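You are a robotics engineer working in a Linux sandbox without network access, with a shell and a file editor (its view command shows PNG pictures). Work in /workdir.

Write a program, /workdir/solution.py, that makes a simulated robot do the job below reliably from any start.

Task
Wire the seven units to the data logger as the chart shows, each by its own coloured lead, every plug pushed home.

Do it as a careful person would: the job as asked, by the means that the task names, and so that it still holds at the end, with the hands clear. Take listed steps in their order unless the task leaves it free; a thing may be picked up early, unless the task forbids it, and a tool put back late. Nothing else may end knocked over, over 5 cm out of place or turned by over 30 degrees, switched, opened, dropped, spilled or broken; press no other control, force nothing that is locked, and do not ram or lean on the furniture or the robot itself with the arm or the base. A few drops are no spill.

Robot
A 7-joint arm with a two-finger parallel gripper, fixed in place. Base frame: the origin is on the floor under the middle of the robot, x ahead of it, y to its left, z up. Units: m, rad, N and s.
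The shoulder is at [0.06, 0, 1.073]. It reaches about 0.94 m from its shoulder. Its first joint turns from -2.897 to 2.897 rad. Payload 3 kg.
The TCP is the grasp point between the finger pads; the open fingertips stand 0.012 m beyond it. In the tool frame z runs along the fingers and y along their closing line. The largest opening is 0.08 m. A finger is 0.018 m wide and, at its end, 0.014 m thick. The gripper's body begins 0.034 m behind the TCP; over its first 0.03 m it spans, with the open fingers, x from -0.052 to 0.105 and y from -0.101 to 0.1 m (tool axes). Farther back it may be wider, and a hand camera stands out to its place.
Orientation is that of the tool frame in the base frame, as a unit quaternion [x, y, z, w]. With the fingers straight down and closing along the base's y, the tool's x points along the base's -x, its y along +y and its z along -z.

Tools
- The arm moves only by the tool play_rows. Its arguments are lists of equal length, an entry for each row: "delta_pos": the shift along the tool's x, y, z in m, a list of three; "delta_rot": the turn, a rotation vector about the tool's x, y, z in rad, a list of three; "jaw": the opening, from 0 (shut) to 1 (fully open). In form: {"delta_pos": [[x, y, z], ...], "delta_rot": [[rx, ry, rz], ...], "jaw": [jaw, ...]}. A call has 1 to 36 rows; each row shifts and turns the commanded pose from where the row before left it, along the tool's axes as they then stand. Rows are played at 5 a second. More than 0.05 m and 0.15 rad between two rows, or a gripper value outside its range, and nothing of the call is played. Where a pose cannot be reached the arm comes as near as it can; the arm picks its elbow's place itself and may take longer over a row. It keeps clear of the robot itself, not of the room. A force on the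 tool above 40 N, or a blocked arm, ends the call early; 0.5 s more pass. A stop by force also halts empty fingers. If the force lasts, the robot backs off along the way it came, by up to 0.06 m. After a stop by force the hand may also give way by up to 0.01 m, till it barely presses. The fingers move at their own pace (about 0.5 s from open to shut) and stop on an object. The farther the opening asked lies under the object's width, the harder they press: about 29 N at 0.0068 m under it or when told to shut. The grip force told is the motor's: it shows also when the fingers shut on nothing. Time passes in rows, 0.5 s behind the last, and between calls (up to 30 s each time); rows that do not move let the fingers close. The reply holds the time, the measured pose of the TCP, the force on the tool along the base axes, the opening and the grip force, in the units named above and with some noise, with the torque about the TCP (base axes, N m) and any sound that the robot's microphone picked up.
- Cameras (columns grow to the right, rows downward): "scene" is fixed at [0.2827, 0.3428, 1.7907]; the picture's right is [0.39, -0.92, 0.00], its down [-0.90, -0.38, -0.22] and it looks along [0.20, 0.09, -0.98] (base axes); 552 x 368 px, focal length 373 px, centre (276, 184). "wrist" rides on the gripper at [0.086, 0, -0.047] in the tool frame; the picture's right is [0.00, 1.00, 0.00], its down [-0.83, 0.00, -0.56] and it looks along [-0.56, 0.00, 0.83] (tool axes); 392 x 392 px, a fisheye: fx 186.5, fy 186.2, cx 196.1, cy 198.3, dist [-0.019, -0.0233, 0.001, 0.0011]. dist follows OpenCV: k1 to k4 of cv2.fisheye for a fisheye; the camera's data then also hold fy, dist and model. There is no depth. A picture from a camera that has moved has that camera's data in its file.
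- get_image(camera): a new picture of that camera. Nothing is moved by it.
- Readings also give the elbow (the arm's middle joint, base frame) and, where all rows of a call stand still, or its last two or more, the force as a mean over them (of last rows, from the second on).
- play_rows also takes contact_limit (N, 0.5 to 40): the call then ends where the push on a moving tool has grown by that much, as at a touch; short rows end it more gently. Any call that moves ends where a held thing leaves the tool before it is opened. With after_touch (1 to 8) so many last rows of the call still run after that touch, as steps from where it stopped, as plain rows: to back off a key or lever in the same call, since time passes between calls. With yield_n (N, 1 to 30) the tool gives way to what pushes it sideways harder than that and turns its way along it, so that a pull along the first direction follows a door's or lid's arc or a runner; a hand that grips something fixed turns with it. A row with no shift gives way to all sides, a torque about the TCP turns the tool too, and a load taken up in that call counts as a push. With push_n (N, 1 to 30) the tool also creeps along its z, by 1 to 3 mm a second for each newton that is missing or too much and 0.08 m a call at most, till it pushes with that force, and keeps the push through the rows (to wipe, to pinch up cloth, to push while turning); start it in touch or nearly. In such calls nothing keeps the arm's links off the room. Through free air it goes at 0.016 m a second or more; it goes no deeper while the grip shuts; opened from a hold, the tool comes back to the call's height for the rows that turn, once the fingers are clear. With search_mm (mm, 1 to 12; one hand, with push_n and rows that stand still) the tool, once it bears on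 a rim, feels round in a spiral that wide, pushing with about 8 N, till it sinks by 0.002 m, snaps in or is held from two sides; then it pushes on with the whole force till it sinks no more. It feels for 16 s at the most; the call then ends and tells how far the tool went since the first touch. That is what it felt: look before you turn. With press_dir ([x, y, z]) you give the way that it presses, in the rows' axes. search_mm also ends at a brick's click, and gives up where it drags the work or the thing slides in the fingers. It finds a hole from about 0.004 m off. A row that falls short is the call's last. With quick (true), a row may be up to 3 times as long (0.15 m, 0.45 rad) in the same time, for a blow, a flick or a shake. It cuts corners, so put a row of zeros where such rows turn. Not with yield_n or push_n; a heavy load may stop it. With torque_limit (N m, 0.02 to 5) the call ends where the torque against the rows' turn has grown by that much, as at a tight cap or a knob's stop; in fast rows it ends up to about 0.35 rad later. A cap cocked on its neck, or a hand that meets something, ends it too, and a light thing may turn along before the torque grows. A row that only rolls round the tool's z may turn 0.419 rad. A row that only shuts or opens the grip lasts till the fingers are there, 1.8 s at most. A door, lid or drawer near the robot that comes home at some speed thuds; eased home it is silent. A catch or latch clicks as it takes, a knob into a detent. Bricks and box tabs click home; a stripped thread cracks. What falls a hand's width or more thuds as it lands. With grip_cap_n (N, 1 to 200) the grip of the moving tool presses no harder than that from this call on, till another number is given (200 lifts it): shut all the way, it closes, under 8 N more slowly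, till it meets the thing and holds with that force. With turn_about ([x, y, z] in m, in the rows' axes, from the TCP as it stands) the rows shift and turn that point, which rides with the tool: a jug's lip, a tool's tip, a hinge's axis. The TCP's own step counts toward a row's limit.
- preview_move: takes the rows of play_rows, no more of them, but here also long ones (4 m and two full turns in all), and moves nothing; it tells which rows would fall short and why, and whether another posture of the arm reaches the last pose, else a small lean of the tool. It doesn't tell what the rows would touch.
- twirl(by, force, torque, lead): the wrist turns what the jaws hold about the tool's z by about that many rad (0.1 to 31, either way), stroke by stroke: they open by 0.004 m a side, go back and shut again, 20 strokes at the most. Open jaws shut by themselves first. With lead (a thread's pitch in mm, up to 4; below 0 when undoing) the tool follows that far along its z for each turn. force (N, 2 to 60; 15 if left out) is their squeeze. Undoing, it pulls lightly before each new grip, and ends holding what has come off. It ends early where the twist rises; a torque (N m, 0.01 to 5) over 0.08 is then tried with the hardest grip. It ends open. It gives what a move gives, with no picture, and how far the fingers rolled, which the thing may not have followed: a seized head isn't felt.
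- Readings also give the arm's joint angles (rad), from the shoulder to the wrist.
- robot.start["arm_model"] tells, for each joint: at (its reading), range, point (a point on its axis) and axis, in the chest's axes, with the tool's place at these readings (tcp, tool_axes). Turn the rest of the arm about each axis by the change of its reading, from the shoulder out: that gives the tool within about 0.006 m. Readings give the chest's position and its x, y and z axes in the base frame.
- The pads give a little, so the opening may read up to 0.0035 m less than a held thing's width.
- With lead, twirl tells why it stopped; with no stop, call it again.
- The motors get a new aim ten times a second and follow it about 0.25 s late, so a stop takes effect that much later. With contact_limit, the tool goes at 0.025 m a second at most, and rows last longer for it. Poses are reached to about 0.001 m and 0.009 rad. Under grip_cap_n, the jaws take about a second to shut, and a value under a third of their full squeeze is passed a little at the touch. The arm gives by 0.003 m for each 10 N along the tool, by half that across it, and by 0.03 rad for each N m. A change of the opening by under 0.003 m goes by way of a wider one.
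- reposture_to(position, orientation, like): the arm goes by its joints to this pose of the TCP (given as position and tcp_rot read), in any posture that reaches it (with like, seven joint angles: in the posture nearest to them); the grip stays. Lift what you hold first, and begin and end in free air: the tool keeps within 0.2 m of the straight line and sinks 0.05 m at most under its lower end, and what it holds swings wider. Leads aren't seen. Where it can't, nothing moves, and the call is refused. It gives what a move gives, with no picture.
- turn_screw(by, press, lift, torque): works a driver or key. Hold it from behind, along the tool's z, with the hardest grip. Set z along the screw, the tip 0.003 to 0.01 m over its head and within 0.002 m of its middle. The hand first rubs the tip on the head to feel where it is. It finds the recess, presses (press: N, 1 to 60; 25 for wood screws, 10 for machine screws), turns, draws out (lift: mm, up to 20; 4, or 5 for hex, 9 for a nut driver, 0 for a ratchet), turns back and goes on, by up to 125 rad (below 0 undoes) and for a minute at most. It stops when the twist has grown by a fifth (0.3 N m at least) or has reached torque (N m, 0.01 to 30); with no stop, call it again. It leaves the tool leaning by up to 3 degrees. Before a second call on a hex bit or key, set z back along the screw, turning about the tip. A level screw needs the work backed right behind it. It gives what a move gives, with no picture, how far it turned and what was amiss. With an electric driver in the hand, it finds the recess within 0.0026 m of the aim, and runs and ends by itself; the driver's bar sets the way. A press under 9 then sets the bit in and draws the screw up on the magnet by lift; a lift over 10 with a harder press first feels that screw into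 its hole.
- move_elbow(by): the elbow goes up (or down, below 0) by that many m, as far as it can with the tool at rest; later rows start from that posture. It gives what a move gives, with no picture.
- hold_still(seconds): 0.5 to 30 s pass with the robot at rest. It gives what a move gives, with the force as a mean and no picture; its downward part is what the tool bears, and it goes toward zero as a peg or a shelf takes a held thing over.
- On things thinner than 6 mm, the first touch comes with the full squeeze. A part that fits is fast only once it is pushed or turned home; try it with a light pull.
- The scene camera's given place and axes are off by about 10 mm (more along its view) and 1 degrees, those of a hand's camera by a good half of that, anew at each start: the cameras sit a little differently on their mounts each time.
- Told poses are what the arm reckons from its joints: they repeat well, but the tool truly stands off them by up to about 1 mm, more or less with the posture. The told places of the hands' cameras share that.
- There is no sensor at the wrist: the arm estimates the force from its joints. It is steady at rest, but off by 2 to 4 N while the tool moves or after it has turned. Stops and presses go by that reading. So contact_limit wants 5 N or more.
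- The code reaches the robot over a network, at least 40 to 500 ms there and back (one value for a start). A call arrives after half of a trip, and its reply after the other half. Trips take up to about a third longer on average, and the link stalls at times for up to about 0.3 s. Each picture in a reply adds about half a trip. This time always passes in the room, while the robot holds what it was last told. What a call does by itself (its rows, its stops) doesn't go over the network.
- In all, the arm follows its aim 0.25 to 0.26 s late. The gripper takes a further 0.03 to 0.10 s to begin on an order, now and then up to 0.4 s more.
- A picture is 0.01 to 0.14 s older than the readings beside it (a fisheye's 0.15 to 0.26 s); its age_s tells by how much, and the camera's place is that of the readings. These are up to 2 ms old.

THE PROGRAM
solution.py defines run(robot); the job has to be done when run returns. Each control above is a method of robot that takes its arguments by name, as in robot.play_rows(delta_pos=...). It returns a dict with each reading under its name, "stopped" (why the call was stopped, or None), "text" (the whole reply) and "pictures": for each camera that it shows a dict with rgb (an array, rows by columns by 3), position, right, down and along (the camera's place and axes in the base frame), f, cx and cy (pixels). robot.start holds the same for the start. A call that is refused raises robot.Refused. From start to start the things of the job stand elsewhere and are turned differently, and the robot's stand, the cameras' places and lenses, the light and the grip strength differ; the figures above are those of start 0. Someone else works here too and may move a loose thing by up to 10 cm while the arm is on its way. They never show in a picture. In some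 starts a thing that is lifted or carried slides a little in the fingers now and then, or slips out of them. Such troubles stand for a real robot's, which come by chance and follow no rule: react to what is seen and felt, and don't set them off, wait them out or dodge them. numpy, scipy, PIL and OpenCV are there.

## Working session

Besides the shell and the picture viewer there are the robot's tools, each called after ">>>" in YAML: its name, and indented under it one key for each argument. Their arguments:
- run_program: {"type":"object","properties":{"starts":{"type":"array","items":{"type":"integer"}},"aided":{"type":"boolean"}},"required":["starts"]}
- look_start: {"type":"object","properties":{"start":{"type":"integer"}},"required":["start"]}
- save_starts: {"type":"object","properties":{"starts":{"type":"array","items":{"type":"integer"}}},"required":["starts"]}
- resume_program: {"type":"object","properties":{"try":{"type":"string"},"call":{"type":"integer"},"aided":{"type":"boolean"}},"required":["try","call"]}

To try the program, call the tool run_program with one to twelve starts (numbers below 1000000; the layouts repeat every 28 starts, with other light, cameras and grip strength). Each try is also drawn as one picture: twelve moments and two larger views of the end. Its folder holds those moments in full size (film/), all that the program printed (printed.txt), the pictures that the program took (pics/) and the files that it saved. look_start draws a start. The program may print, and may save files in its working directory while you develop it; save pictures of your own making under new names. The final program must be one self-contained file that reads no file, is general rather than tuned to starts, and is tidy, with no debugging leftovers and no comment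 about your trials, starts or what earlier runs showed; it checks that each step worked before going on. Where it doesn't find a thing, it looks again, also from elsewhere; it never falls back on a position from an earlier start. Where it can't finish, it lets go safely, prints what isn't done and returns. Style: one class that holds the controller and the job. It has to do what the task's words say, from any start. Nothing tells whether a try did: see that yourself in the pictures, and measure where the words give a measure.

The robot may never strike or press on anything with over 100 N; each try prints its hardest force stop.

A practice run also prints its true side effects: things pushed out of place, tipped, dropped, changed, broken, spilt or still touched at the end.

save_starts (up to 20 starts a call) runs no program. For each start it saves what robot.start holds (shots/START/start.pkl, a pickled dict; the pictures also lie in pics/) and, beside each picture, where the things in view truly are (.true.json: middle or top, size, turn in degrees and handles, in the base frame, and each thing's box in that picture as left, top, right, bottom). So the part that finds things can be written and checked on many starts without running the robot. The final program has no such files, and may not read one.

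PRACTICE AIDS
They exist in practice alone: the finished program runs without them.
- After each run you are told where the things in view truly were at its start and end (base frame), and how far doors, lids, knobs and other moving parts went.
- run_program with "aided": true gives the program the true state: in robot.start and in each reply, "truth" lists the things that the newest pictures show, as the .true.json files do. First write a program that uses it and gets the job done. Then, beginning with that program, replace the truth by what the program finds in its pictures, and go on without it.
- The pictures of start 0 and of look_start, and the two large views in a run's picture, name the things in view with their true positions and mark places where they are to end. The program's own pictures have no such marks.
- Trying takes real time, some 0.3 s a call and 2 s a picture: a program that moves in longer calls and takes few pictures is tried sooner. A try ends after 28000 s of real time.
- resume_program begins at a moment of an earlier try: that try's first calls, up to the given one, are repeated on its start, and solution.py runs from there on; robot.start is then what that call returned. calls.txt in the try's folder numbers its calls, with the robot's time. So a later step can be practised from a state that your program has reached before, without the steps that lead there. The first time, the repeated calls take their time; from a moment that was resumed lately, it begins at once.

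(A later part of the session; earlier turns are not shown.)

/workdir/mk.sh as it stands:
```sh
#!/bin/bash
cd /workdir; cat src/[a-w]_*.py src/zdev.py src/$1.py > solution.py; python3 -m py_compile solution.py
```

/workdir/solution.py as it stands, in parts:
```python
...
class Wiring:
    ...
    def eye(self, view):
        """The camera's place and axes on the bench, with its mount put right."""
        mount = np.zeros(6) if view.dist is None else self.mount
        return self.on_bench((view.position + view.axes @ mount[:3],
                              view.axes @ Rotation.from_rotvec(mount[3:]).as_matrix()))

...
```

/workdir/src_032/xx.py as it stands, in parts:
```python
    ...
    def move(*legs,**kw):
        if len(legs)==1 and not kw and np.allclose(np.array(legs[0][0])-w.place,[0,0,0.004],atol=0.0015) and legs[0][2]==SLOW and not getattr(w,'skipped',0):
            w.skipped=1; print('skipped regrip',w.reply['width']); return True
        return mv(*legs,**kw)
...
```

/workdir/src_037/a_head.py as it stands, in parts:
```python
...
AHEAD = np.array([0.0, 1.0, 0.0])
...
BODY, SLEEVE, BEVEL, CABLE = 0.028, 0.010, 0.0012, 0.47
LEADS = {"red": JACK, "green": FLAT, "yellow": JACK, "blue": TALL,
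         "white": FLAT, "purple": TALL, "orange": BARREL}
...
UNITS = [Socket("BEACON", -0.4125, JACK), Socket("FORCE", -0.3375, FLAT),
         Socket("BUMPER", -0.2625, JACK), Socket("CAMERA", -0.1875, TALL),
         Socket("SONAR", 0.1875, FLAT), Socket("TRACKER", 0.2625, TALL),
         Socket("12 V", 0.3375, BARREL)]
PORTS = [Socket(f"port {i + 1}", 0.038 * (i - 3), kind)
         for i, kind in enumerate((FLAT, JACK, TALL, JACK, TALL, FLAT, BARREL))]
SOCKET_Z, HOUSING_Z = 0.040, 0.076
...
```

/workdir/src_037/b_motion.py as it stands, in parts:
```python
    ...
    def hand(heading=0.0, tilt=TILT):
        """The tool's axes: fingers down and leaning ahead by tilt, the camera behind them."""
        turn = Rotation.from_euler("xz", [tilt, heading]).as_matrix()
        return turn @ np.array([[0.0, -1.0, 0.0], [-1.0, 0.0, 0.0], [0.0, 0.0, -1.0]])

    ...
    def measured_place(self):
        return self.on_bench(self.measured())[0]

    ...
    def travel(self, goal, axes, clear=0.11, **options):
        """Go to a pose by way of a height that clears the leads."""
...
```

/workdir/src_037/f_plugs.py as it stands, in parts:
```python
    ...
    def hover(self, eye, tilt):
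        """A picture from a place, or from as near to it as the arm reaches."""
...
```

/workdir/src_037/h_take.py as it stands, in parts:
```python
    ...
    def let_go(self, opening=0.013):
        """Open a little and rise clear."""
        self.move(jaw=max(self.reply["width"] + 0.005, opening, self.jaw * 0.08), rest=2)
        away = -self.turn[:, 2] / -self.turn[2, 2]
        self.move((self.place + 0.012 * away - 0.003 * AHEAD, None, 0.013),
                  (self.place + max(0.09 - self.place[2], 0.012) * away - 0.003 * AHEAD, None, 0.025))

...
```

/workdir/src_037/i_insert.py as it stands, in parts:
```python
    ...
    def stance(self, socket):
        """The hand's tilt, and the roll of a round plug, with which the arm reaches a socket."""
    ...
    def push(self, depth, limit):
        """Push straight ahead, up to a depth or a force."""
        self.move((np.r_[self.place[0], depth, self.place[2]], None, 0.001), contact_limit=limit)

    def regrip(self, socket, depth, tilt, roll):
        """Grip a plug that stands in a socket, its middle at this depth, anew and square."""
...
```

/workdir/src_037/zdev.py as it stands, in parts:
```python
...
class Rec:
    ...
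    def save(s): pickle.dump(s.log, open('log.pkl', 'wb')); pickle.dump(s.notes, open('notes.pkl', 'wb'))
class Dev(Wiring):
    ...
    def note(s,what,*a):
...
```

```bash
cd /workdir && sed -n 140,470p solution.py; cat runs/039_start102/pics/599_wrist.json; ls runs/039_start102/pics | sort -n | head -60 | tr '\n' ' '
```

```text
        """Play the legs, then rest rows. Tells whether nothing stopped the arm."""
        if jaw is not None:
            self.jaw = float(np.clip(jaw / 0.08, 0, 1))
        shifts, turns, end = self.rows(legs)
        shifts, turns = shifts + [[0, 0, 0]] * rest, turns + [[0, 0, 0]] * rest
        for i in range(0, len(shifts), 36):
            part = slice(i, i + 36)
            self.reply = self.robot.play_rows(delta_pos=shifts[part], delta_rot=turns[part],
                                              jaw=[self.jaw] * len(shifts[part]), **options)
            self.sounds += [word for line in self.reply["text"].splitlines() if line.startswith("heard")
                            for word in ("snap", "pop") if word in line]
            if self.reply["stopped"]:
                self.aim = self.measured()
                return False
        self.aim = end
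        place, turn = self.measured()
        free = np.linalg.norm(self.reply["wrist_force"]) < 5
        astray = np.linalg.norm(place - end[0]) > 0.0015 or np.abs(turn - end[1]).max() > 0.015
        if free and astray:
            self.aim = place, turn
        return True

    def reaches(self, goal, axes, as_it_stands=False):
        """Whether the arm reaches a pose, in any posture or in the one that it has."""
        shifts, turns, _ = self.rows([(goal, axes, 0.1)])
        text = self.robot.preview_move(delta_pos=shifts, delta_rot=turns, jaw=[self.jaw] * len(shifts))["text"]
        return "fall short" not in text or ("another posture" in text and not as_it_stands)

    def flipped(self):
        """Whether the wrist has turned over, as it may where it passes straight; it then cannot point down."""
        return abs(self.reply["joint angles"][4]) > FLIPPED

    def unflip(self):
        """Rise into free air, leaning ahead as the flipped wrist can, and take the arm's first posture again."""
        here, first = self.place, self.robot.start
        self.move((np.r_[here[:2], max(here[2], 0.2)], self.hand(0, 0.75), FAST), ([here[0], -0.12, 0.28], None, FAST))
        self.reply = self.robot.reposture_to(position=first["position"], orientation=first["tcp_rot"],
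                                             like=first["joint angles"])
        self.aim = self.measured()

    def travel(self, goal, axes, clear=0.11, **options):
        """Go to a pose by way of a height that clears the leads."""
        goal = np.asarray(goal, float)
        for _ in range(2):
            if self.flipped():
                self.unflip()
            here = self.place
            legs = [(np.r_[here[:2], clear], None, FAST)] if here[2] < clear - 0.005 else []
            if goal[2] < clear - 0.005:
                legs.append((np.r_[goal[:2], clear], axes, FAST))
            if not self.move(*legs, (goal, axes, FAST), **options):
                raise self.Failed("the arm was stopped on its way")
            if not self.flipped():
                return

    # ---------------------------------------------------------------- pictures

    def look(self, camera="wrist"):
        return self.view(self.robot.get_image(camera=camera)["pictures"][camera])

    def view(self, picture):
        axes = np.column_stack([picture["right"], picture["down"], picture["along"]])
        return SimpleNamespace(
            rgb=picture["rgb"].astype(np.float32), position=np.array(picture["position"]), axes=axes,
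            focal=np.array([picture["f"], picture.get("fy", picture["f"])]),
            centre=np.array([picture["cx"], picture["cy"]]), dist=picture.get("dist"),
            leads=None, ignored=np.zeros(picture["rgb"].shape[:2], np.float32))

    def eye(self, view):
        """The camera's place and axes on the bench, with its mount put right."""
        mount = np.zeros(6) if view.dist is None else self.mount
        return self.on_bench((view.position + view.axes @ mount[:3],
                              view.axes @ Rotation.from_rotvec(mount[3:]).as_matrix()))

    def project(self, view, points):
        """Pixels of bench points; those out of sight come to lie far outside the picture."""
        place, axes = self.eye(view)
        local = (np.asarray(points, float) - place) @ axes
        if view.dist is None:
            scale, seen = 1 / np.maximum(local[..., 2], 1e-3), local[..., 2] > 0.05
        else:
            off = np.maximum(np.hypot(local[..., 0], local[..., 1]), 1e-9)
            angle = np.arctan2(off, local[..., 2])
            scale = angle * np.polyval([*view.dist[::-1], 1], angle ** 2) / off
            seen = angle < 1.06
        pixels = view.centre + view.focal * local[..., :2] * scale[..., None]
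        return np.where(seen[..., None], pixels, -1000.0)

    @staticmethod
    def pick(image, pixels, method=cv2.INTER_LINEAR):
        return cv2.remap(image, pixels.astype(np.float32), None, method)

    @staticmethod
    def grid(xs, ys, zs):
        """Bench points on a lattice, without the axes that hold a single value."""
        return np.squeeze(np.stack(np.meshgrid(xs, ys, zs, indexing="ij"), -1).transpose(2, 1, 0, 3))

    # ---------------------------------------------------------------- finding the devices

    def row_guesses(self, view):
        """Likely bench frames (origin, angle), by the colours of the devices' tops."""
        cell, span = 0.005, 1.15
        line = np.arange(-span, span, cell)
        level = (self.grid(line, line, USUAL_TABLE_Z + HOUSING_Z) - self.origin) @ self.axes
        flat = self.pick(view.rgb, self.project(view, level)) + 1
        seen = flat.sum(2) > 12
        if not seen.any():
            return []
        red, green, blue = np.moveaxis(np.log(flat / np.median(flat[seen], 0) + 0.1), 2, 0)
        looks = np.dstack([green, np.minimum(red, green) - blue, blue - red, green - (red + blue) / 2])
        looks = np.clip(looks * seen[..., None], [-1, -0.2, -0.3, -0.2], [0.5, 0.8, 0.4, 0.2])
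        looks = looks.astype(np.float32)

        def patch(image, x, width, near, far):
            mean = cv2.blur(image, (round(width / cell), round((far - near) / cell)))
            return np.roll(mean, (-round((near + far) / 2 / cell), -round(x / cell)), (0, 1))

        found = []
        for degrees in range(-180, 180, 2):
            spin = cv2.getRotationMatrix2D((span / cell, span / cell), degrees, 1)
            light, *tints = cv2.split(cv2.warpAffine(looks, spin, looks.shape[:2]))
            score = sum(np.tanh((patch(light, x, 0.08, 0.003, 0.022) - patch(light, x, 0.08, 0.03, 0.075)) / 0.8)
                        for x in (-0.09, 0, 0.09))
            for tint, unit, strength in zip(tints, (2, 1, 5), (0.3, 0.15, 0.05)):
                own = patch(tint, UNITS[unit].x, 0.06, -0.02, 0.07)
                score += np.tanh((own - np.maximum(np.roll(own, 15, 1), np.roll(own, -15, 1))) / strength)
            score[(line < 0.45) | (line > 0.95)] = 0
            score[:, np.abs(line) > 0.45] = 0
            row, column = np.unravel_index(score.argmax(), score.shape)
            axes = Rotation.from_euler("z", degrees, degrees=True).as_matrix()
            found.append((score[row, column], axes @ [line[column], line[row], USUAL_TABLE_Z], axes))
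        guesses = []
        for score, origin, axes in sorted(found, key=lambda guess: -guess[0]):
            if score > 2.8 and all(np.linalg.norm(origin - other) > 0.08 for other, _ in guesses):
                guesses.append((origin, axes))
        return guesses[:2]

    def mouth_scores(self, view, kind, xs, zs):
        """How much each point of the front faces looks like the mouth of such a socket."""
        cell = xs[1] - xs[0]
        face = self.pick(view.rgb.mean(2), self.project(view, self.grid(xs, 0.0, zs)), cv2.INTER_CUBIC)
        half = [int((size / 2 + 0.0025) / cell) for size in kind.mouth]
        x, z = np.meshgrid(*(np.arange(-n, n + 1) * cell for n in half))
        if kind.round:
            outside = np.hypot(x, z) - kind.mouth[0] / 2
        else:
            outside = np.maximum(np.abs(x) - kind.mouth[0] / 2, np.abs(z) - kind.mouth[1] / 2)
        face = cv2.copyMakeBorder(face, half[1], half[1], half[0], half[0], cv2.BORDER_REPLICATE)
        scores = cv2.matchTemplate(face, np.tanh(outside / 0.0008).astype(np.float32), cv2.TM_CCOEFF_NORMED)
        return scores * (cv2.blur(face, (3, 3)) > 3)[half[1]:-half[1], half[0]:-half[0]]

    def find_mouth(self, view, socket, near, reach):
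        """The middle of a socket's mouth on the front face, sought round (x, z), or None."""
        cell = 0.0004
        line = np.arange(-round((reach + 0.01) / cell), round((reach + 0.01) / cell) + 1) * cell
        scores = self.mouth_scores(view, socket.kind, near[0] + line, near[1] + line)
        within = np.hypot(*np.meshgrid(line, line)) < reach
        row, column = np.unravel_index(np.where(within, scores, -2).argmax(), scores.shape)
        if scores[row, column] < max(0.8, scores[row - 1:row + 2, column - 1:column + 2].max()):
            return None
        fine = [cell * (c - a) / (2 * (2 * b - a - c) + 1e-9)
                for a, b, c in (scores[row, column - 1:column + 2], scores[row - 1:row + 2, column])]
        return np.array([near[0] + line[column] + fine[0], 0, near[1] + line[row] + fine[1]])

    def sight_sockets(self, view, reach):
        """(view, socket, pixel) of the near sockets, matched as one pattern up to reach from its place."""
        eye = self.eye(view)[0]
        near = [s for s in UNITS + PORTS if abs(s.x - eye[0]) < 0.16]
        cell = 0.0005
        xs = eye[0] + np.arange(-0.25, 0.25, cell)
        zs = SOCKET_Z + np.arange(-reach - 0.01, reach + 0.01, cell)
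        maps = {kind: cv2.dilate(self.mouth_scores(view, kind, xs, zs), np.ones((5, 5)))
                for kind in {s.kind for s in near}}
        count, best = int(2 * reach / cell), (0, None)
        for stretch, slope in product(np.linspace(-5, 5, 21) * reach, np.linspace(-0.045, 0.045, 7)):
            spots = [np.array([s.x + stretch * (s.x - eye[0]), SOCKET_Z + slope * (s.x - eye[0])]) for s in near]
            starts = [np.round((spot - reach - [xs[0], zs[0]]) / cell).astype(int) for spot in spots]
            total = sum(np.maximum(maps[s.kind][j:j + count, i:i + count] - 0.5, 0)
                        for s, (i, j) in zip(near, starts))
            if total.max() > best[0]:
                shift = np.array(np.unravel_index(total.argmax(), total.shape))[::-1] * cell - reach
                best = total.max(), [spot + shift for spot in spots]
        mouths = [(s, self.find_mouth(view, s, spot, 0.003)) for s, spot in zip(near, best[1] or [])]
        return [(view, s, self.project(view, mouth)) for s, mouth in mouths if mouth is not None]

    def adjust(self, guess, height_spread=0.01):
        """Fit the bench frame and the camera's mount to the sighted sockets; gives the usual miss in pixels."""
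        spread = np.array([0.03, 0.03, height_spread, 0.05] + [0.006] * 3 + [0.01] * 3)

        def misses(units):
            change = units * spread
            self.origin = guess[0] + change[:3]
            self.axes = guess[1] @ Rotation.from_rotvec(change[3] * UP).as_matrix()
            self.mount = change[4:]
            off = [self.project(view, [s.x, 0, SOCKET_Z]) - pixel for view, s, pixel in self.sights]
            return np.r_[np.clip(np.ravel(off), -50, 50) / 0.4, units]

        fit = least_squares(misses, np.zeros(10), loss="soft_l1", f_scale=2)
        return 0.4 * np.median(np.abs(misses(fit.x)[:-10]))

    def calibrate(self, guess):
        """From a rough bench frame to a fine one, and to the camera's true mount."""
        (self.origin, self.axes), self.mount = guess, np.zeros(6)
        self.travel([0, -0.14, 0.26], self.hand(0, 0.15), clear=0.26, jaw=0.08, rest=1)
        closer = [g for g in self.row_guesses(self.look()) if np.linalg.norm(g[0] - guess[0]) < 0.15]
        self.origin, self.axes = guess = closer[0] if closer else guess
        self.sights = []
        for place, heading, tilt in SOCKET_VIEWS:
            self.travel(place, self.hand(heading, tilt), clear=0.09, rest=2)
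            self.sights += self.sight_sockets(self.look(), 0.012 if self.sights else 0.03)
            if len(self.sights) < 5 or self.adjust(guess) > 0.8:
                raise self.Failed("the sockets are not where the devices seemed to stand")
        if len(self.sights) < 25:
            raise self.Failed("too few sockets were seen")

    def feel_table(self, scene):
        """Touch the table where no lead lies, and fit the bench frame to the height that is felt."""
        room = cv2.distanceTransform(np.uint8(np.max(list(scene.cover.values()), 0) < 0.3), cv2.DIST_L2, 3)
        spots = self.grid(np.arange(-0.3, 0.25, 0.004), np.arange(-0.2, -0.06, 0.004), 0.0)
        rooms = np.minimum(self.pick(room, self.cells(spots)), 35) - 20 * np.abs(spots[..., 0])
        for _ in range(3):
            spot = spots[np.unravel_index(rooms.argmax(), rooms.shape)]
            rooms[np.linalg.norm(spots - spot, axis=2) < 0.05] = -np.inf
            self.travel(spot + 0.05 * UP, self.hand(0, 0), jaw=0)
            self.move((spot + (FINGERTIP + 0.007) * UP, None, 0.008), rest=1)
            touched = not self.move((spot + (FINGERTIP - 0.012) * UP, None, 0.001), contact_limit=7)
            height = self.measured_place()[2] - FINGERTIP
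            self.move((spot + 0.05 * UP, None, 0.02))
            if touched and -0.007 < height < 0.002:
                self.adjust((self.origin + height * UP, self.axes), 0.0001)
                return

    def outlooks(self):
        """Pictures in which to seek the devices: the scene's, then the hand's from all round."""
        yield self.view(self.robot.start["pictures"]["scene"])
        for bearing in (0.5, -0.2, 1.2, -0.9):
            self.origin, self.axes = np.array([0.0, 0.0, USUAL_TABLE_Z]), np.eye(3)
            heading = bearing - np.pi / 2
            self.travel(0.45 * self.forward(heading) + 0.38 * UP, self.hand(heading, 0), clear=0.3, rest=1)
            yield self.look()
            yield self.look("scene")

    def find_devices(self):
        for view in self.outlooks():
            for guess in self.row_guesses(view):
                try:
                    return self.calibrate(guess)
                except self.Failed as why:
                    print(why)
        raise self.Failed("the logger and the units were not found")

    # ---------------------------------------------------------------- reading the chart

    @staticmethod
    def likeness(ink, word):
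        """How well a word or a digit is found in a strip of the chart."""
        sheet = cv2.putText(np.zeros((120, 600), np.uint8), word, (20, 90), cv2.FONT_HERSHEY_SIMPLEX, 2.5, 255, 7)
        left, top, width, height = cv2.boundingRect(sheet)
        size, stretches = (DIGIT_SIZE, [1.0]) if word.isdigit() else (LETTER_SIZE, np.arange(0.85, 1.35, 0.04))
        prints = [cv2.resize(sheet[top:top + height, left:left + width], (round(stretch * size * width / height), size),
                             interpolation=cv2.INTER_AREA).astype(np.float32) for stretch in stretches]
        return max(cv2.matchTemplate(ink, cv2.GaussianBlur(np.pad(own, 3), (0, 0), 1.6), cv2.TM_CCOEFF_NORMED).max()
                   for own in prints)

    @staticmethod
    def colour_bars(sheet):
        """The ends of each coloured bar on a picture of the chart, from the top down."""
        hue, depth, _ = cv2.split(cv2.cvtColor(sheet / np.median(sheet[40:160, 280:480], (0, 1)), cv2.COLOR_RGB2HSV))
        nearest = np.argmin([np.abs((hue - own + 180) % 360 - 180) for own in HUES.values()], 0)
        bars = []
        for i, colour in enumerate(HUES):
            mask = cv2.morphologyEx(np.uint8((nearest == i) & (depth > 0.3)), cv2.MORPH_OPEN, np.ones((5, 41)))
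            _, labels, stats, middles = cv2.connectedComponentsWithStats(mask)
            on_board = np.abs(middles[:, 0] - mask.shape[1] / 2) < 220
            sizes = stats[:, cv2.CC_STAT_AREA] * (stats[:, cv2.CC_STAT_HEIGHT] < 30) * on_board
            if sizes.any():
                rows, columns = np.nonzero(labels == sizes.argmax())
                ends = columns.mean() + np.array([-1, 1]) * np.sqrt(3) * columns.std()
                heights = np.polyval(np.polyfit(columns, rows, 1), ends)
                bars.append((rows.mean(), colour, np.column_stack([ends, heights])))
        return [bar[1:] for bar in sorted(bars, key=lambda bar: bar[0])]

    def chart_in(self, view):
        """The unit and the port of each lead as a picture of the chart gives them, or None."""
        board = self.grid(np.arange(-0.38, 0.38, 0.001), 0.0, np.arange(0.27, -0.04, -0.001))
        board[..., 1] = CHART_FOOT + CHART_LEAN * board[..., 2]
        sheet = self.pick(view.rgb, self.project(view, board), cv2.INTER_CUBIC).clip(1, 255)
        bars, best = self.colour_bars(sheet), (-np.inf, None)
        for gap in range(len(LEADS) if len(bars) == len(HUES) else 0):
            colours = [colour for colour, _ in bars]
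            colours.insert(gap, "white")
            ends = np.array([[x, PITCH * (row + 1)] for row in range(len(LEADS)) if row != gap for x in BAR], float)
            seen = np.vstack([bar for _, bar in bars])
            warp = cv2.findHomography(seen, ends)[0]
            if warp is None or np.abs(cv2.perspectiveTransform(seen[None], warp) - ends)[..., 1].max() > 4:
                continue
            page = cv2.warpPerspective(sheet.max(2), warp, (640, 8 * PITCH), flags=cv2.INTER_CUBIC)
            ink = 1 - page / (cv2.morphologyEx(page, cv2.MORPH_CLOSE, np.ones((25, 25))) + 1)
            lines = [ink[PITCH * row + PITCH // 2:PITCH * (row + 1) + PITCH // 2] for row in range(len(LEADS))]
            columns, scores = [], []
            for sockets, column in ((UNITS, NAME_COLUMN), (PORTS, PORT_COLUMN)):
                table = np.array([[self.likeness(line[:, column], socket.name.replace("port ", ""))
                                   - 9 * (socket.kind != LEADS[colour]) for socket in sockets]
                                  for line, colour in zip(lines, colours)])
                rows, picks = linear_sum_assignment(-table)
                columns.append([sockets[i] for i in picks])
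                scores += list(table[rows, picks])
            best = max(best, (min(scores), dict(zip(colours, zip(*columns)))), key=lambda reading: reading[0])
        return best[1] if best[0] > 0.45 else None

    def read_chart(self):
        """Read the chart from several places, until two readings agree."""
        readings = []
        for eye, tilt in CHART_VIEWS:
            chart = self.chart_in(self.hover(eye, tilt))
            if chart and chart in readings:
                self.chart = chart
                return
            readings.append(chart)
        raise self.Failed("the chart could not be read")

    # ---------------------------------------------------------------- seeing leads and plugs

    @staticmethod
    def whiteness(rgb):
        """How surely each pixel is paler than the table round it, and set off from it by an edge."""
        pale = rgb.min(2)
        unshaded = cv2.blur(np.where(rgb.max(2) < 0.3, 1, pale), (3, 3))
        unshaded = cv2.morphologyEx(unshaded, cv2.MORPH_CLOSE, np.ones((21, 21)))
        usual = np.maximum(cv2.morphologyEx(unshaded, cv2.MORPH_OPEN, np.ones((45, 45))),
                           cv2.medianBlur(np.uint8(np.clip(unshaded * 100, 1, 255)), 81) / np.float32(100))
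{"position": [0.6692, -0.3958, 0.9219], "right": [-0.0022, 1.0, -0.0021], "down": [0.7644, 0.003, 0.6447], "along": [0.6448, -0.0002, -0.7644], "f": 186.5, "cx": 196.1, "cy": 198.3, "fy": 186.2, "dist": [-0.019, -0.0233, 0.001, 0.0011], "model": "fisheye", "age_s": 0.189}000_scene.json 000_scene.png 000_wrist.json 000_wrist.png 003_wrist.json 003_wrist.png 006_wrist.json 006_wrist.png 008_wrist.json 008_wrist.png 011_wrist.json 011_wrist.png 013_wrist.json 013_wrist.png 016_wrist.json 016_wrist.png 018_wrist.json 018_wrist.png 021_wrist.json 021_wrist.png 024_wrist.json 024_wrist.png 028_wrist.json 028_wrist.png 032_wrist.json 032_wrist.png 035_wrist.json 035_wrist.png 039_wrist.json 039_wrist.png 043_wrist.json 043_wrist.png 046_wrist.json 046_wrist.png 050_wrist.json 050_wrist.png 054_wrist.json 054_wrist.png 058_wrist.json 058_wrist.png 061_wrist.json 061_wrist.png 070_wrist.json 070_wrist.png 074_wrist.json 074_wrist.png 077_wrist.json 077_wrist.png 081_wrist.json 081_wrist.png 100_wrist.json 100_wrist.png 104_wrist.json 104_wrist.png 107_wrist.json 107_wrist.png 111_wrist.json 111_wrist.png 129_wrist.json 129_wrist.png 
```

```bash
cd /workdir && cat src/zdev.py; cat t44.py; grep -n "def fit_plug" -B2 -A48 solution.py; grep -n "def feel_table" -A32 solution.py
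```

```text
import pickle, time, traceback, copy
np.set_printoptions(suppress=True, linewidth=200)
mm=lambda p: (np.asarray(p)*1000).round(1).tolist()
class Rec:
    def __init__(s, robot):
        s.r = robot; s.start = robot.start; s.Refused = robot.Refused; s.log = [('start', {}, robot.start)]; s.notes=[]
    def __getattr__(s, name):
        def call(**kw):
            r = getattr(s.r, name)(**kw); s.log.append((name, kw, r))
            if r.get('stopped') and name == 'play_rows' and 'contact_limit' not in kw: print(f'   [{len(s.log)-1}] t={r["time_s"]} stop:', r['stopped'][:80], r['wrist_force'])
            if name=='play_rows' and ('heard: pop' in r['text'] or 'thud' in r['text']): print(f'   [{len(s.log)-1}] HEARD',[l for l in r['text'].splitlines() if l.startswith('heard')])
            return r
        return call
    def save(s): pickle.dump(s.log, open('log.pkl', 'wb')); pickle.dump(s.notes, open('notes.pkl', 'wb'))
class Dev(Wiring):
    def look(s,camera='wrist'):
        v=super().look(camera); v.n=len(s.robot.log)-1; v.pose=(s.place,s.turn); return v
    def true(s,colour):
        out=[]
        for t in s.reply.get('truth',[]):
            if t['name']==colour+' plug':
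                y=np.radians(t['yaw']+90);h=np.array([np.cos(y),np.sin(y),0])@s.axes
                out.append((mm((np.array(t['centre'])-s.origin)@s.axes),round(np.degrees(np.arctan2(-h[0],h[1]))),t.get('tilt')))
        return out
    def note(s,what,*a):
        n=len(s.robot.log)-1; F=(np.array(s.reply['wrist_force'])@s.axes).round(1).tolist(); t=f'[{n}] t={s.reply["time_s"]:.0f}'
        plain=lambda x: (x.n if hasattr(x,'n') else [v.n for v in x.views]) if isinstance(x,SimpleNamespace) else tuple(plain(y) for y in x) if isinstance(x,tuple) else x
        s.robot.notes.append((what,n,[plain(x) for x in a],(s.place,s.turn),[(k.name,c) for k,c in s.filled.items()]))
        G=lambda g,p: None if g is None else f"c{g.cost:.1f} h{np.degrees(g.heading):.0f} d{np.linalg.norm((g.place-p.centre)[:2])*1000:.0f}"+' sh'*bool(g.shallow)+f' RUN{g.run*1000:.0f}'*bool(g.run)+f' AS{g.aside*1000:.0f}'*bool(g.aside)+f' fl{g.floor*1000:.0f}'*bool(g.floor>0.001)
        H=lambda h,p: None if h is None else f'{h.cost:.1f} b{h.back*1000:.0f} ('+G(h.grip,p)+')'
        if what=='touch': print('     touch',mm(a[0]),mm(a[1]),F,s.origin[2].round(4),s.reply['position'][2])
        if what=='found':
            pickle.dump((s.origin,s.axes,s.mount),open('cal.pkl','wb')); print('frame',s.origin.round(4),'mount',mm(s.mount))
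        if what=='order': print('order',a[0],{k:round(float(v),1) for k,v in a[1].items()})
        if what=='plan':
            v,p,g,h,k=a; print(t,f'{p.colour}->{k.name} at',mm(p.centre[:2]),round(np.degrees(s.heading(p.axes))),'m%.2f'%p.match,'grip',G(g,p),'hold',H(h,p))
        if what=='refit':
            for q in a[1:]:
                if q.match<0.6 or q.centre[2]>0.011: print('   REFIT',q.colour,mm(q.centre),'m%.2f'%q.match)
        if what=='draw':
            v,p,h,goal=a; print('   DRAW',t,p.colour,mm(p.centre[:2]),H(h,p),'to',mm(goal[:2]))
        if what=='near':
            v,p,q=a; print('     near',mm((q.centre-p.centre)@p.axes),'pitch %.0f'%np.degrees(np.arcsin(q.axes[2,1])),'m%.2f'%q.match)
        if what=='unflip': print('   UNFLIP',t,s.reply['joint angles'],s.reply['stopped'])
        if what=='rolled': print('   ROLLED',t,a[0],s.reply['width'])
        if what=='unkink': print('   UNKINK',t,mm(a[0].place),'c%.1f'%a[0].cost)
        if what=='freed':
            up=[x for c in LEADS if s.open_ends(c) for x in s.true(c) if x[0][2]>15 and x[0][1]<-20]
            if up: print('   HOOKED?',t,up)
        if what=='in hand':
            v,h,k=a; c=s.place+s.turn@h.centre
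            print('     hand',k.name,'tilt %.0f'%np.degrees(np.arcsin(s.turn[1,2])),'w',s.reply['width'],[(np.round(np.array(x[0])-c*1000,1).tolist(),x[2]) for x in s.true(h.colour) if np.linalg.norm(np.array(x[0])-c*1000)<20])
        if what in('entry','search','press','regrip'):
            print('    ',what,mm(s.measured_place()-a[0]),'snap' if a[1] else '',F)
        if what=='seat':
            v,k,q=a; print('     seat',k.name,mm(q.centre-[k.x,-BODY/2,SOCKET_Z]),'m%.2f'%q.match,'gap %.1f h %.1f'%(1000*s.gap(q),np.degrees(s.heading(q.axes))))
from off import *
ims=[]
for spec in sys.argv[1:]:
    d,name=spec.split(':'); d='runs/'+d; w,log=load(d)
    n=[n for n in notes(d) if n[0]=='seat' and n[2][1][0]==name][-1]
    v=w.view(log[n[2][0]][2]['pictures']['wrist']); q=P(n[2][2]); x=n[2][1][1]
    g=w.grid(np.arange(x-0.04,x+0.04,0.0002),np.arange(0.02,-0.07,-0.0002),0.046)
    im=np.clip(w.pick(v.rgb,w.project(v,g),cv2.INTER_CUBIC)[...,::-1]*1.3,0,255).astype(np.uint8).copy()
    hw=S.LEADS[q.colour].width/2/0.0002
    cv2.rectangle(im,(int(200-hw),100),(int(200+hw),240),(255,255,0),1); cv2.putText(im,spec[4:],(3,15),0,0.5,(255,255,255))
    ims.append(im)
cv2.imwrite('v/a.png',np.hstack(ims))
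545-                1 - self.hidden(view, plug.colour, others)[near])
546-
547:    def fit_plug(self, views, plug, spread, others=(), steps=20):
548-        """The plug, shifted and turned in its own axes within about the spread, that best fits the pictures."""
549-        parts, spread = self.plug_parts(plug.colour), np.array(spread)
550-        patches = [self.patch(view, plug, others) for view in views]
551-        shown, clear = (np.concatenate([patch[i] for patch in patches]) for i in (1, 2))
552-
553-        def posed(units):
554-            change = np.zeros(6)
555-            change[spread > 0] = units * spread[spread > 0]
556-            return plug.centre + plug.axes @ change[:3], plug.axes @ Rotation.from_rotvec(change[3:]).as_matrix()
557-
558-        def distances(units, parts):
559-            centre, axes = posed(units)
560-            return np.hstack([[self.outside(view, centre + part @ axes.T, pixels) for part in parts]
561-                              for view, (pixels, _, _) in zip(views, patches)])
562-
563-        def misses(units):
564-            cover = 0.5 - 0.5 * np.tanh(distances(units, parts[:4]))
565-            return np.r_[(np.clip(shown, cover[:2].max(0), cover.max(0)) - shown) * clear, units]
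566-
567-        fit = least_squares(misses, np.zeros(np.count_nonzero(spread)), max_nfev=steps, ftol=1e-3)
568-        lit, sleeve, body, cable, tip = distances(fit.x, parts)
569-        zones = (lit < -0.5, (sleeve < 0) & (body > 1), (body > 1) & (body < 4) & (cable > 0), (tip < 1) & (body > 1))
570-        shares = [(shown * clear)[zone].sum() / (0.9 * clear[zone].sum() + 0.1 * zone.sum() + 1) for zone in zones]
571-        return Plug(plug.colour, *posed(fit.x), np.dot(shares, (1, 0.5, -0.7, -0.3 * (plug.colour != "white"))) - 0.5)
572-
573-    def plug_guesses(self, colour, evidence, corner, spots):
574-        """Among spots on a millimetre map of a lead's colour, the likeliest plug and its likeliest reverse."""
575-        half = LEADS[colour].width / 2
576-        body = self.grid(np.linspace(0.0015 - half, half - 0.0015, 4), np.linspace(-0.012, 0.012, 7), 0.0)
577-        tail = self.grid(0.0, -np.linspace(0.016, 0.03, 6), 0.0)
578-        flanks = self.grid([-half - 0.004, half + 0.004], np.linspace(-0.012, 0.012, 5), 0.0)
579-        ends = self.grid([-half, half], [-0.02, 0.018], 0.0)
580-        front = self.grid(np.linspace(-half, half, 5), 0.019, 0.0)
581-        parts = [part.reshape(-1, 3) for part in (body, tail, flanks, ends, front)]
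582-        weights = np.concatenate([np.full(len(part), weight / len(part))
583-                                  for part, weight in zip(parts, (1.5, 0.5, -0.4, -0.3, -0.3))])
584-        turns = [self.level(heading) for heading in np.arange(24) * np.pi / 12]
585-        scores = np.array([self.pick(evidence, (spots[:, None] + np.vstack(parts) @ turn.T - corner)[..., :2] / 0.001)
586-                           @ weights for turn in turns])
587-        turn, spot = np.unravel_index(scores.argmax(), scores.shape)
588-        scores[:, np.linalg.norm(spots - spots[spot], axis=1) > 0.01] = -9
589-        scores[np.abs((np.arange(24) - turn) % 24 - 12) > 3] = -9
590-        picks = (turn, spot), np.unravel_index(scores.argmax(), scores.shape)
591-        return [Plug(colour, spots[j], turns[i], 0) for i, j in picks]
592-
593-    def lying_plugs(self, view, colour):
594-        """The plugs of one lead that lie on the table in a picture, the surest first."""
595-        xs = self.eye(view)[0][0] + np.arange(-0.2, 0.2, 0.001)
355:    def feel_table(self, scene):
356-        """Touch the table where no lead lies, and fit the bench frame to the height that is felt."""
357-        room = cv2.distanceTransform(np.uint8(np.max(list(scene.cover.values()), 0) < 0.3), cv2.DIST_L2, 3)
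358-        spots = self.grid(np.arange(-0.3, 0.25, 0.004), np.arange(-0.2, -0.06, 0.004), 0.0)
359-        rooms = np.minimum(self.pick(room, self.cells(spots)), 35) - 20 * np.abs(spots[..., 0])
360-        for _ in range(3):
361-            spot = spots[np.unravel_index(rooms.argmax(), rooms.shape)]
362-            rooms[np.linalg.norm(spots - spot, axis=2) < 0.05] = -np.inf
363-            self.travel(spot + 0.05 * UP, self.hand(0, 0), jaw=0)
364-            self.move((spot + (FINGERTIP + 0.007) * UP, None, 0.008), rest=1)
365-            touched = not self.move((spot + (FINGERTIP - 0.012) * UP, None, 0.001), contact_limit=7)
366-            height = self.measured_place()[2] - FINGERTIP
367-            self.move((spot + 0.05 * UP, None, 0.02))
368-            if touched and -0.007 < height < 0.002:
369-                self.adjust((self.origin + height * UP, self.axes), 0.0001)
370-                return
371-
372-    def outlooks(self):
373-        """Pictures in which to seek the devices: the scene's, then the hand's from all round."""
374-        yield self.view(self.robot.start["pictures"]["scene"])
375-        for bearing in (0.5, -0.2, 1.2, -0.9):
376-            self.origin, self.axes = np.array([0.0, 0.0, USUAL_TABLE_Z]), np.eye(3)
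377-            heading = bearing - np.pi / 2
378-            self.travel(0.45 * self.forward(heading) + 0.38 * UP, self.hand(heading, 0), clear=0.3, rest=1)
379-            yield self.look()
380-            yield self.look("scene")
381-
382-    def find_devices(self):
383-        for view in self.outlooks():
384-            for guess in self.row_guesses(view):
385-                try:
386-                    return self.calibrate(guess)
387-                except self.Failed as why:
```

```bash
cd /workdir && grep -n "def hover" -A22 solution.py; python3 - <<'EOF'
import re
s=open('rep.py').read()
s=s.replace("if np.linalg.norm(e-[x,-0.06,0.18])<0.02 or (abs(e[0]-x)<0.02 and abs(e[2]-0.18)<0.01 and abs(e[1]+0.08)<0.04): views[x]=v","if abs(e[0]-x)<0.045 and abs(e[2]-0.18)<0.015 and -0.11<e[1]<-0.04 and abs(w.eye(v)[1][0,2])<0.1: views[x]=v")
s=s.replace("Pool(4)","Pool(2)")
open('rep.py','w').write(s)
EOF
OMP_NUM_THREADS=1 python3 rep.py 038 039
```

```text
617:    def hover(self, eye, tilt):
618-        """A picture from a place, or from as near to it as the arm reaches."""
619-        axes = self.hand(0, tilt)
620-        goal = np.array(eye) - axes @ CAMERA
621-        inward = (-self.origin @ self.axes - goal) * [1, 1, 0]
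622-        for _ in range(6):
623-            if self.reaches(goal, axes):
624-                break
625-            goal += 0.025 * inward / np.linalg.norm(inward)
626-        self.travel(goal, axes, jaw=0.08, rest=2)
627-        return self.look()
628-
629-    def look_down(self, x, y):
630-        """A picture from over a place; notes where free plugs lie in it."""
631-        view = self.hover([x, min(y, HOVER_Y), 0.2], -0.25)
632-        view.plugs = [plug for colour in LEADS if self.open_ends(colour)
633-                      for plug in self.lying_plugs(view, colour)[:len(self.open_ends(colour))]]
634-        self.lying = view.plugs + [
635-            old for old in self.lying if abs(old.centre[0] - x) > 0.13
636-            and all(np.linalg.norm(old.centre - plug.centre) > 0.02 for plug in view.plugs)]
637-        return view
638-
639-    def seek(self, colour):
                       BEACON  FORCE BUMPER CAMERA  SONAR TRACKE   12 V port 1 port 2 port 3 port 4 port 5 port 6 port 7
038_start104   0.7392    -0.9   -0.9    0.2   -0.0    0.2    0.5    0.8   -0.2    0.4    0.2    0.4   -0.1    0.1    0.4
038_start105   0.7408    -0.3   -0.5    0.1   -0.3    0.1    0.2    0.5    0.0   -0.1   -0.0    0.3    0.3    0.4    0.5
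038_start106   0.7411     0.1    0.0    0.2    0.3   -0.4   -0.4    0.1    0.1   -0.1   -0.0    0.1    0.1    0.2    0.5
038_start107   0.7408     0.1    0.2   -0.1   -0.1   -0.1    0.1    0.7    0.1    0.2    0.2    0.5    0.1    0.4    1.0
038_start108   0.7416    -0.8   -1.0    0.2    0.3   -0.5    0.2    0.4   -0.0    0.0    0.3    0.4    0.1    0.6    0.4
038_start109   0.7410     0.3    0.7    0.2    0.5   -0.2   -0.2    0.4    0.3    0.2    0.6    0.9    0.3    0.8    0.8
038_start94    0.7399     0.3    0.6    0.4    0.7   -0.7    0.2    0.1   -0.1    0.5    0.3    0.4    0.0    0.3    0.3
038_start95    0.7415     1.0    0.8    1.0    0.6   -0.0    0.2   -0.0    0.4    0.4    0.6    1.0    0.3    0.1    0.8
039_start102   0.7427    -0.1    0.7   -0.2    0.2   -0.1    0.8    1.5   -0.2   -0.1    0.3    0.6   -0.1    0.2    0.7
039_start103   0.7410    -0.7   -0.1    0.4   -0.0   -0.4    0.3    0.9   -0.2    0.7   -0.1    0.1   -0.2    0.3    0.6
039_start110   0.7425     0.3   -0.1    0.3    0.4    0.3    0.2    0.4    0.2   -0.0    0.3    0.4    0.2    0.6    0.4
039_start111   0.7415     0.4    0.3    0.4    0.4    0.3    0.0    0.1    0.3    0.3    0.2    0.4    0.1    0.2    0.3
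039_start89    0.7415    -0.2    0.2    0.4    0.5   -0.2   -0.1    0.2    0.2   -0.1    0.1    0.3    0.1    0.4    0.6
039_start90    0.7417    -0.7   -0.1   -0.0    0.4   -0.1    0.6    1.2    0.3    0.2    0.2    0.7    0.0    0.8    0.7
039_start91    0.7408    -0.2   -0.2    0.2    0.2    0.3   -0.0   -0.2    0.1   -0.1   -0.2    0.0    0.1    0.3    0.3
039_start96    0.7415     1.7    1.4    1.0    0.8    0.4   -0.7   -0.8    1.0    0.5    0.5    0.4    0.1    0.5    0.4
038_start104   head      -0.1   -1.0    0.3    0.0    0.8   -1.0   -1.2    1.4   -0.3   -1.0   -1.4    0.4    0.6   -1.2
038_start105   head      -0.4   -3.3    1.3   -2.0   -0.2   -1.2   -1.8    1.0   -0.1   -1.4   -1.2    1.3    0.2   -1.2
038_start106   head      -0.1   -1.6    1.3   -2.7   -0.3   -1.5   -1.2   -0.5   -0.1   -1.7   -1.9   -0.4    0.3   -0.7
038_start107   head       0.4   -0.3    1.6   -0.2    1.4    0.4   -1.5    1.4    0.8   -0.8   -1.7    2.7    1.5   -1.2
038_start108   head       2.8    0.3    1.0   -1.4    1.5    0.0   -0.5    1.4    0.6   -1.5   -0.9    0.7    1.7   -1.0
038_start109   head       1.7   -0.6    0.8   -0.1    1.7   -1.5   -1.7    1.8    1.4   -0.6    0.0    1.2    2.8   -0.3
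038_start94    head      -0.2   -0.1    1.5   -1.2    0.5   -1.8   -0.5    2.4   -0.2   -0.3   -0.8    1.6    0.7    0.0
038_start95    head       0.7   -1.3    0.8   -1.2    0.2    1.2   -1.1    0.9    0.8   -1.7   -1.0    1.6   -0.1   -0.0
039_start102   head       2.1    1.1    1.2   -1.5    0.5   -2.3   -2.1    2.3   -0.3   -1.8   -2.0   -1.3    0.9   -1.6
039_start103   head       0.2   -0.5    1.8   -0.6   -0.1   -0.9   -2.6    2.2    1.2    0.2   -1.2   -0.9    0.5   -1.7
039_start110   head       1.7    0.5   -0.4    0.6   -0.1    0.1   -1.0    0.3    0.7   -0.7   -0.6   -0.8    0.9   -0.6
039_start111   head       0.3   -0.9    1.8   -2.2   -0.6   -1.2   -0.8   -0.3    0.1   -1.5   -1.5   -0.5   -0.6   -1.3
039_start89    head      -0.4   -1.0    0.4   -1.7    0.4   -0.6   -0.7   -0.2    0.0   -1.3   -2.1   -0.8    1.1   -1.6
039_start90    head      -0.2   -0.8    0.7    0.2    0.9   -1.5   -1.8    2.7    0.8    0.2   -1.1    2.3    2.0   -1.7
039_start91    head      -0.0   -0.1    0.8   -0.9    0.6   -1.5   -0.6    1.5   -0.3   -1.2   -1.2    0.0    0.5   -0.4
039_start96    head       1.2    0.3   -0.0    0.7    0.9    0.2   -1.7    3.1    1.2    0.5   -0.2    0.1    1.5   -1.3
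```

```bash
cd /workdir && cat > mky.py <<'EOF'
# mky.py RUN exp : experiment resumed from an unaided run, calibration replayed from its pictures
import sys,numpy as np,subprocess
import rep
run,exp=sys.argv[1],sys.argv[2]
w,_=rep.calib(run); cal=[w.origin.tolist(),w.axes.tolist(),w.mount.tolist()]
open('src/xx.py','w').write(f'''
CAL={cal}; COL={rep.COL}
def run(robot):
    import contextlib, sys
    rec=Rec(robot); w=Dev(rec)
    w.origin,w.axes,w.mount=map(np.array,CAL); w.jaw=min(robot.start['width']/0.08,1)
    global by
    by={{s.name:s for s in UNITS+PORTS}}; w.filled={{by[n]:c for n,c in COL.items()}}
    w.chart={{c:tuple(by[n] for n in COL if COL[n]==c) for c in LEADS}}
    with open('dev.txt','w',buffering=1) as f, contextlib.redirect_stdout(f):
        try: w.note('found'); experiment(w)
        except Exception: traceback.print_exc(file=sys.stdout)
        finally: rec.save()
    print(open('dev.txt').read()[-5000:])
'''+open(f'src/{exp}.py').read())
subprocess.run(['./mk.sh','xx'])
EOF
cat > src/y4.py <<'EOF'
def truth(w,k):
    w.hover([k.x,-0.06,0.18],0.1)
    r=w.robot.log[-1][2]
    for t in r.get('truth',[]):
        if t['name'].endswith('plug'):
            c=(np.array(t['centre'])-w.origin)@w.axes
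            if abs(c[0]-k.x)<0.015: print('  truth',k.name,t['name'],t['centre'],t['yaw'],t.get('tilt'))
def experiment(w):
    for name in NAMES:
        k=by[name]; truth(w,k)
        tilt,roll=w.stance(k); depth=-BODY/2
        turn=Rotation.from_rotvec(roll*AHEAD).as_matrix()
        w.travel(np.array([k.x,depth,SOCKET_Z])+turn@[0,-0.008,0.032],turn@w.hand(0,tilt),jaw=k.kind.width+0.009)
        w.regrip(k,depth,tilt,roll); print(name,'gripped',w.sounds,w.reply['width'])
        y0=w.measured_place()[1]; p0=w.place
        def st(tag): print('  ',tag,'dy %.2f'%(1000*(w.measured_place()[1]-y0)),(np.array(w.reply['wrist_force'])@w.axes).round(1),w.sounds)
        w.move(rest=3); st('rest')
        w.push(p0[1]+0.006,24); w.move(rest=3); st('push')
        w.move((p0,None,0.002),rest=3); st('back')
        for d in (0.0005,0.001,0.0015,0.002,0.003,0.004):
            w.move((p0-d*AHEAD,None,0.002),rest=3); st('pull %.1f'%(1000*d))
            if 'pop' in w.sounds: break
        w.push(p0[1]+0.006,24); w.move(rest=3); st('push')
        w.move((w.place-0.0005*AHEAD,None,0.002)); w.let_go(); truth(w,k); w.sounds=[]
NAMES=['12 V','FORCE']
EOF
python3 mky.py 039_start102 y4; tail -3 runs/039_start102/calls.txt
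```

```text
544 879.7 s play_rows
545 880.0 s get_image
546 881.9 s play_rows
```

>>> resume_program:
  try: "039_start102"
  call: 546
  aided: true

```text
start 102: the program ran to its end; ended at 961 s after 54 calls; force stops 0; side effects: none; picture: runs/040_start102/film.png
truly, at the start (base frame, m): red lead middle [0.498, 0.197, 0.744]; red plug middle [0.622, 0.141, 0.746], turned -123.0 degrees; red plug middle [0.598, 0.1, 0.746], turned -127.0 degrees; green lead middle [0.548, 0.259, 0.743]; green plug middle [0.673, 0.309, 0.746], turned -77.0 degrees; green plug middle [0.683, 0.262, 0.746], turned -86.0 degrees; yellow lead middle [0.544, -0.021, 0.748]; yellow plug middle [0.667, -0.073, 0.746], turned -123.0 degrees; yellow plug middle [0.641, -0.114, 0.746], turned -123.0 degrees; blue lead middle [0.455, -0.041, 0.743]; blue plug middle [0.59, -0.017, 0.747], turned -90.0 degrees; blue plug middle [0.59, -0.065, 0.747], turned -90.0 degrees; white lead middle [0.536, -0.393, 0.745]; white plug middle [0.666, -0.36, 0.746], turned -65.0 degrees; white plug middle [0.654, -0.334, 0.746], turned -75.0 degrees; purple lead middle [0.548, -0.175, 0.743]
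truly, at the end (base frame, m): red lead middle [0.619, 0.094, 0.762]; red plug middle [0.718, 0.265, 0.78], turned -90.0 degrees; red plug middle [0.718, -0.071, 0.78], turned -91.0 degrees; green lead middle [0.618, 0.077, 0.767]; green plug middle [0.715, 0.19, 0.78], turned -90.0 degrees; green plug middle [0.715, -0.033, 0.78], turned -90.0 degrees; yellow lead middle [0.6, -0.017, 0.763]; yellow plug middle [0.718, 0.115, 0.78], turned -90.0 degrees; yellow plug middle [0.718, -0.147, 0.78], turned -90.0 degrees; blue lead middle [0.589, -0.029, 0.757]; blue plug middle [0.717, 0.04, 0.78], turned -90.0 degrees; blue plug middle [0.717, -0.109, 0.78], turned -90.0 degrees; white lead middle [0.586, -0.273, 0.758]; white plug middle [0.715, -0.335, 0.78], turned -90.0 degrees; white plug middle [0.715, -0.223, 0.78], turned -90.0 degrees; purple lead middle [0.595, -0.298, 0.76]
frame [ 0.7293 -0.1461  0.7398] mount [7.0, -3.6, 3.4, -7.6, 1.9, -2.2]
12 V gripped [] 0.012
   rest dy 0.00 [ 3.7 -0.6 -0.3] []
   push dy 0.50 [ -1.6 -16.3   3.7] []
   back dy 0.30 [ 5.2  2.  -0.5] []
   pull 0.5 dy 0.30 [ 4.   2.8 -0.4] []
   pull 1.0 dy 0.30 [ 4.1  2.9 -0.3] []
   pull 1.5 dy 0.30 [6.1 6.1 0. ] []
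   pull 2.0 dy 0.30 [6.1 6.1 0. ] []
   pull 3.0 dy -0.30 [7.  8.6 0. ] []
   pull 4.0 dy -1.40 [ 7.3  8.8 -0.3] []
   push dy 0.70 [ -2.2 -16.6   3.6] []
  truth FORCE green plug [0.715, 0.189, 0.78] -87.0 90
FORCE gripped [] 0.0172
   rest dy 0.00 [ 2.4 -0.8 -0.4] []
   push dy 0.50 [  3.5 -17.9   3.8] []
   back dy 0.40 [ 1.1  0.4 -0.1] []
   pull 0.5 dy 0.40 [ 1.7  3.  -0.1] []
   pull 1.0 dy 0.40 [ 1.6  2.9 -0.2] []
   pull 1.5 dy 0.30 [ 0.4  7.3 -0.4] []
   pull 2.0 dy 0.30 [ 0.3  7.3 -0.5] []
   pull 3.0 dy -0.40 [-0.3  9.  -0.5] []
   pull 4.0 dy -1.20 [-0.7  9.5 -0.4] []
   push dy 0.60 [  2.3 -13.7   2. ] []
  truth FORCE green plug [0.715, 0.19, 0.78] -90.0 90
```

```bash
cd /workdir && cp sol_038.py solution.py && cat > sheet.py <<'EOF'
import sys, glob, os
import numpy as np, cv2
run=sys.argv[1]; a,b=int(sys.argv[2]),int(sys.argv[3]); step=int(sys.argv[4]) if len(sys.argv)>4 else 1
fs=sorted(glob.glob(f'runs/{run}/pics/*_wrist.png'), key=lambda f:int(os.path.basename(f).split('_')[0]))
fs=[f for f in fs if a<=int(os.path.basename(f).split('_')[0])<=b][::step]
ims=[]
for f in fs:
    im=cv2.imread(f)[10:300, 10:382]
    im=cv2.resize(im,None,fx=0.72,fy=0.72,interpolation=cv2.INTER_AREA)
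    im=np.clip((im/255.)**0.7*255,0,255).astype(np.uint8)
    cv2.putText(im,os.path.basename(f).split('_')[0],(3,14),0,0.5,(0,255,255),1)
    ims.append(im)
n=7
while len(ims)%n: ims.append(ims[0]*0)
cv2.imwrite(sys.argv[5] if len(sys.argv)>5 else 'v/a.png',np.vstack([np.hstack(ims[i:i+n]) for i in range(0,len(ims),n)]))
print(len(fs))
EOF
ls runs/038_start104/pics/*wrist.png | wc -l; python3 sheet.py 038_start104 180 800 3 v/a.png;  python3 sheet.py 038_start104 800 1200 2 v/b.png
```

```text
245
42
41
```

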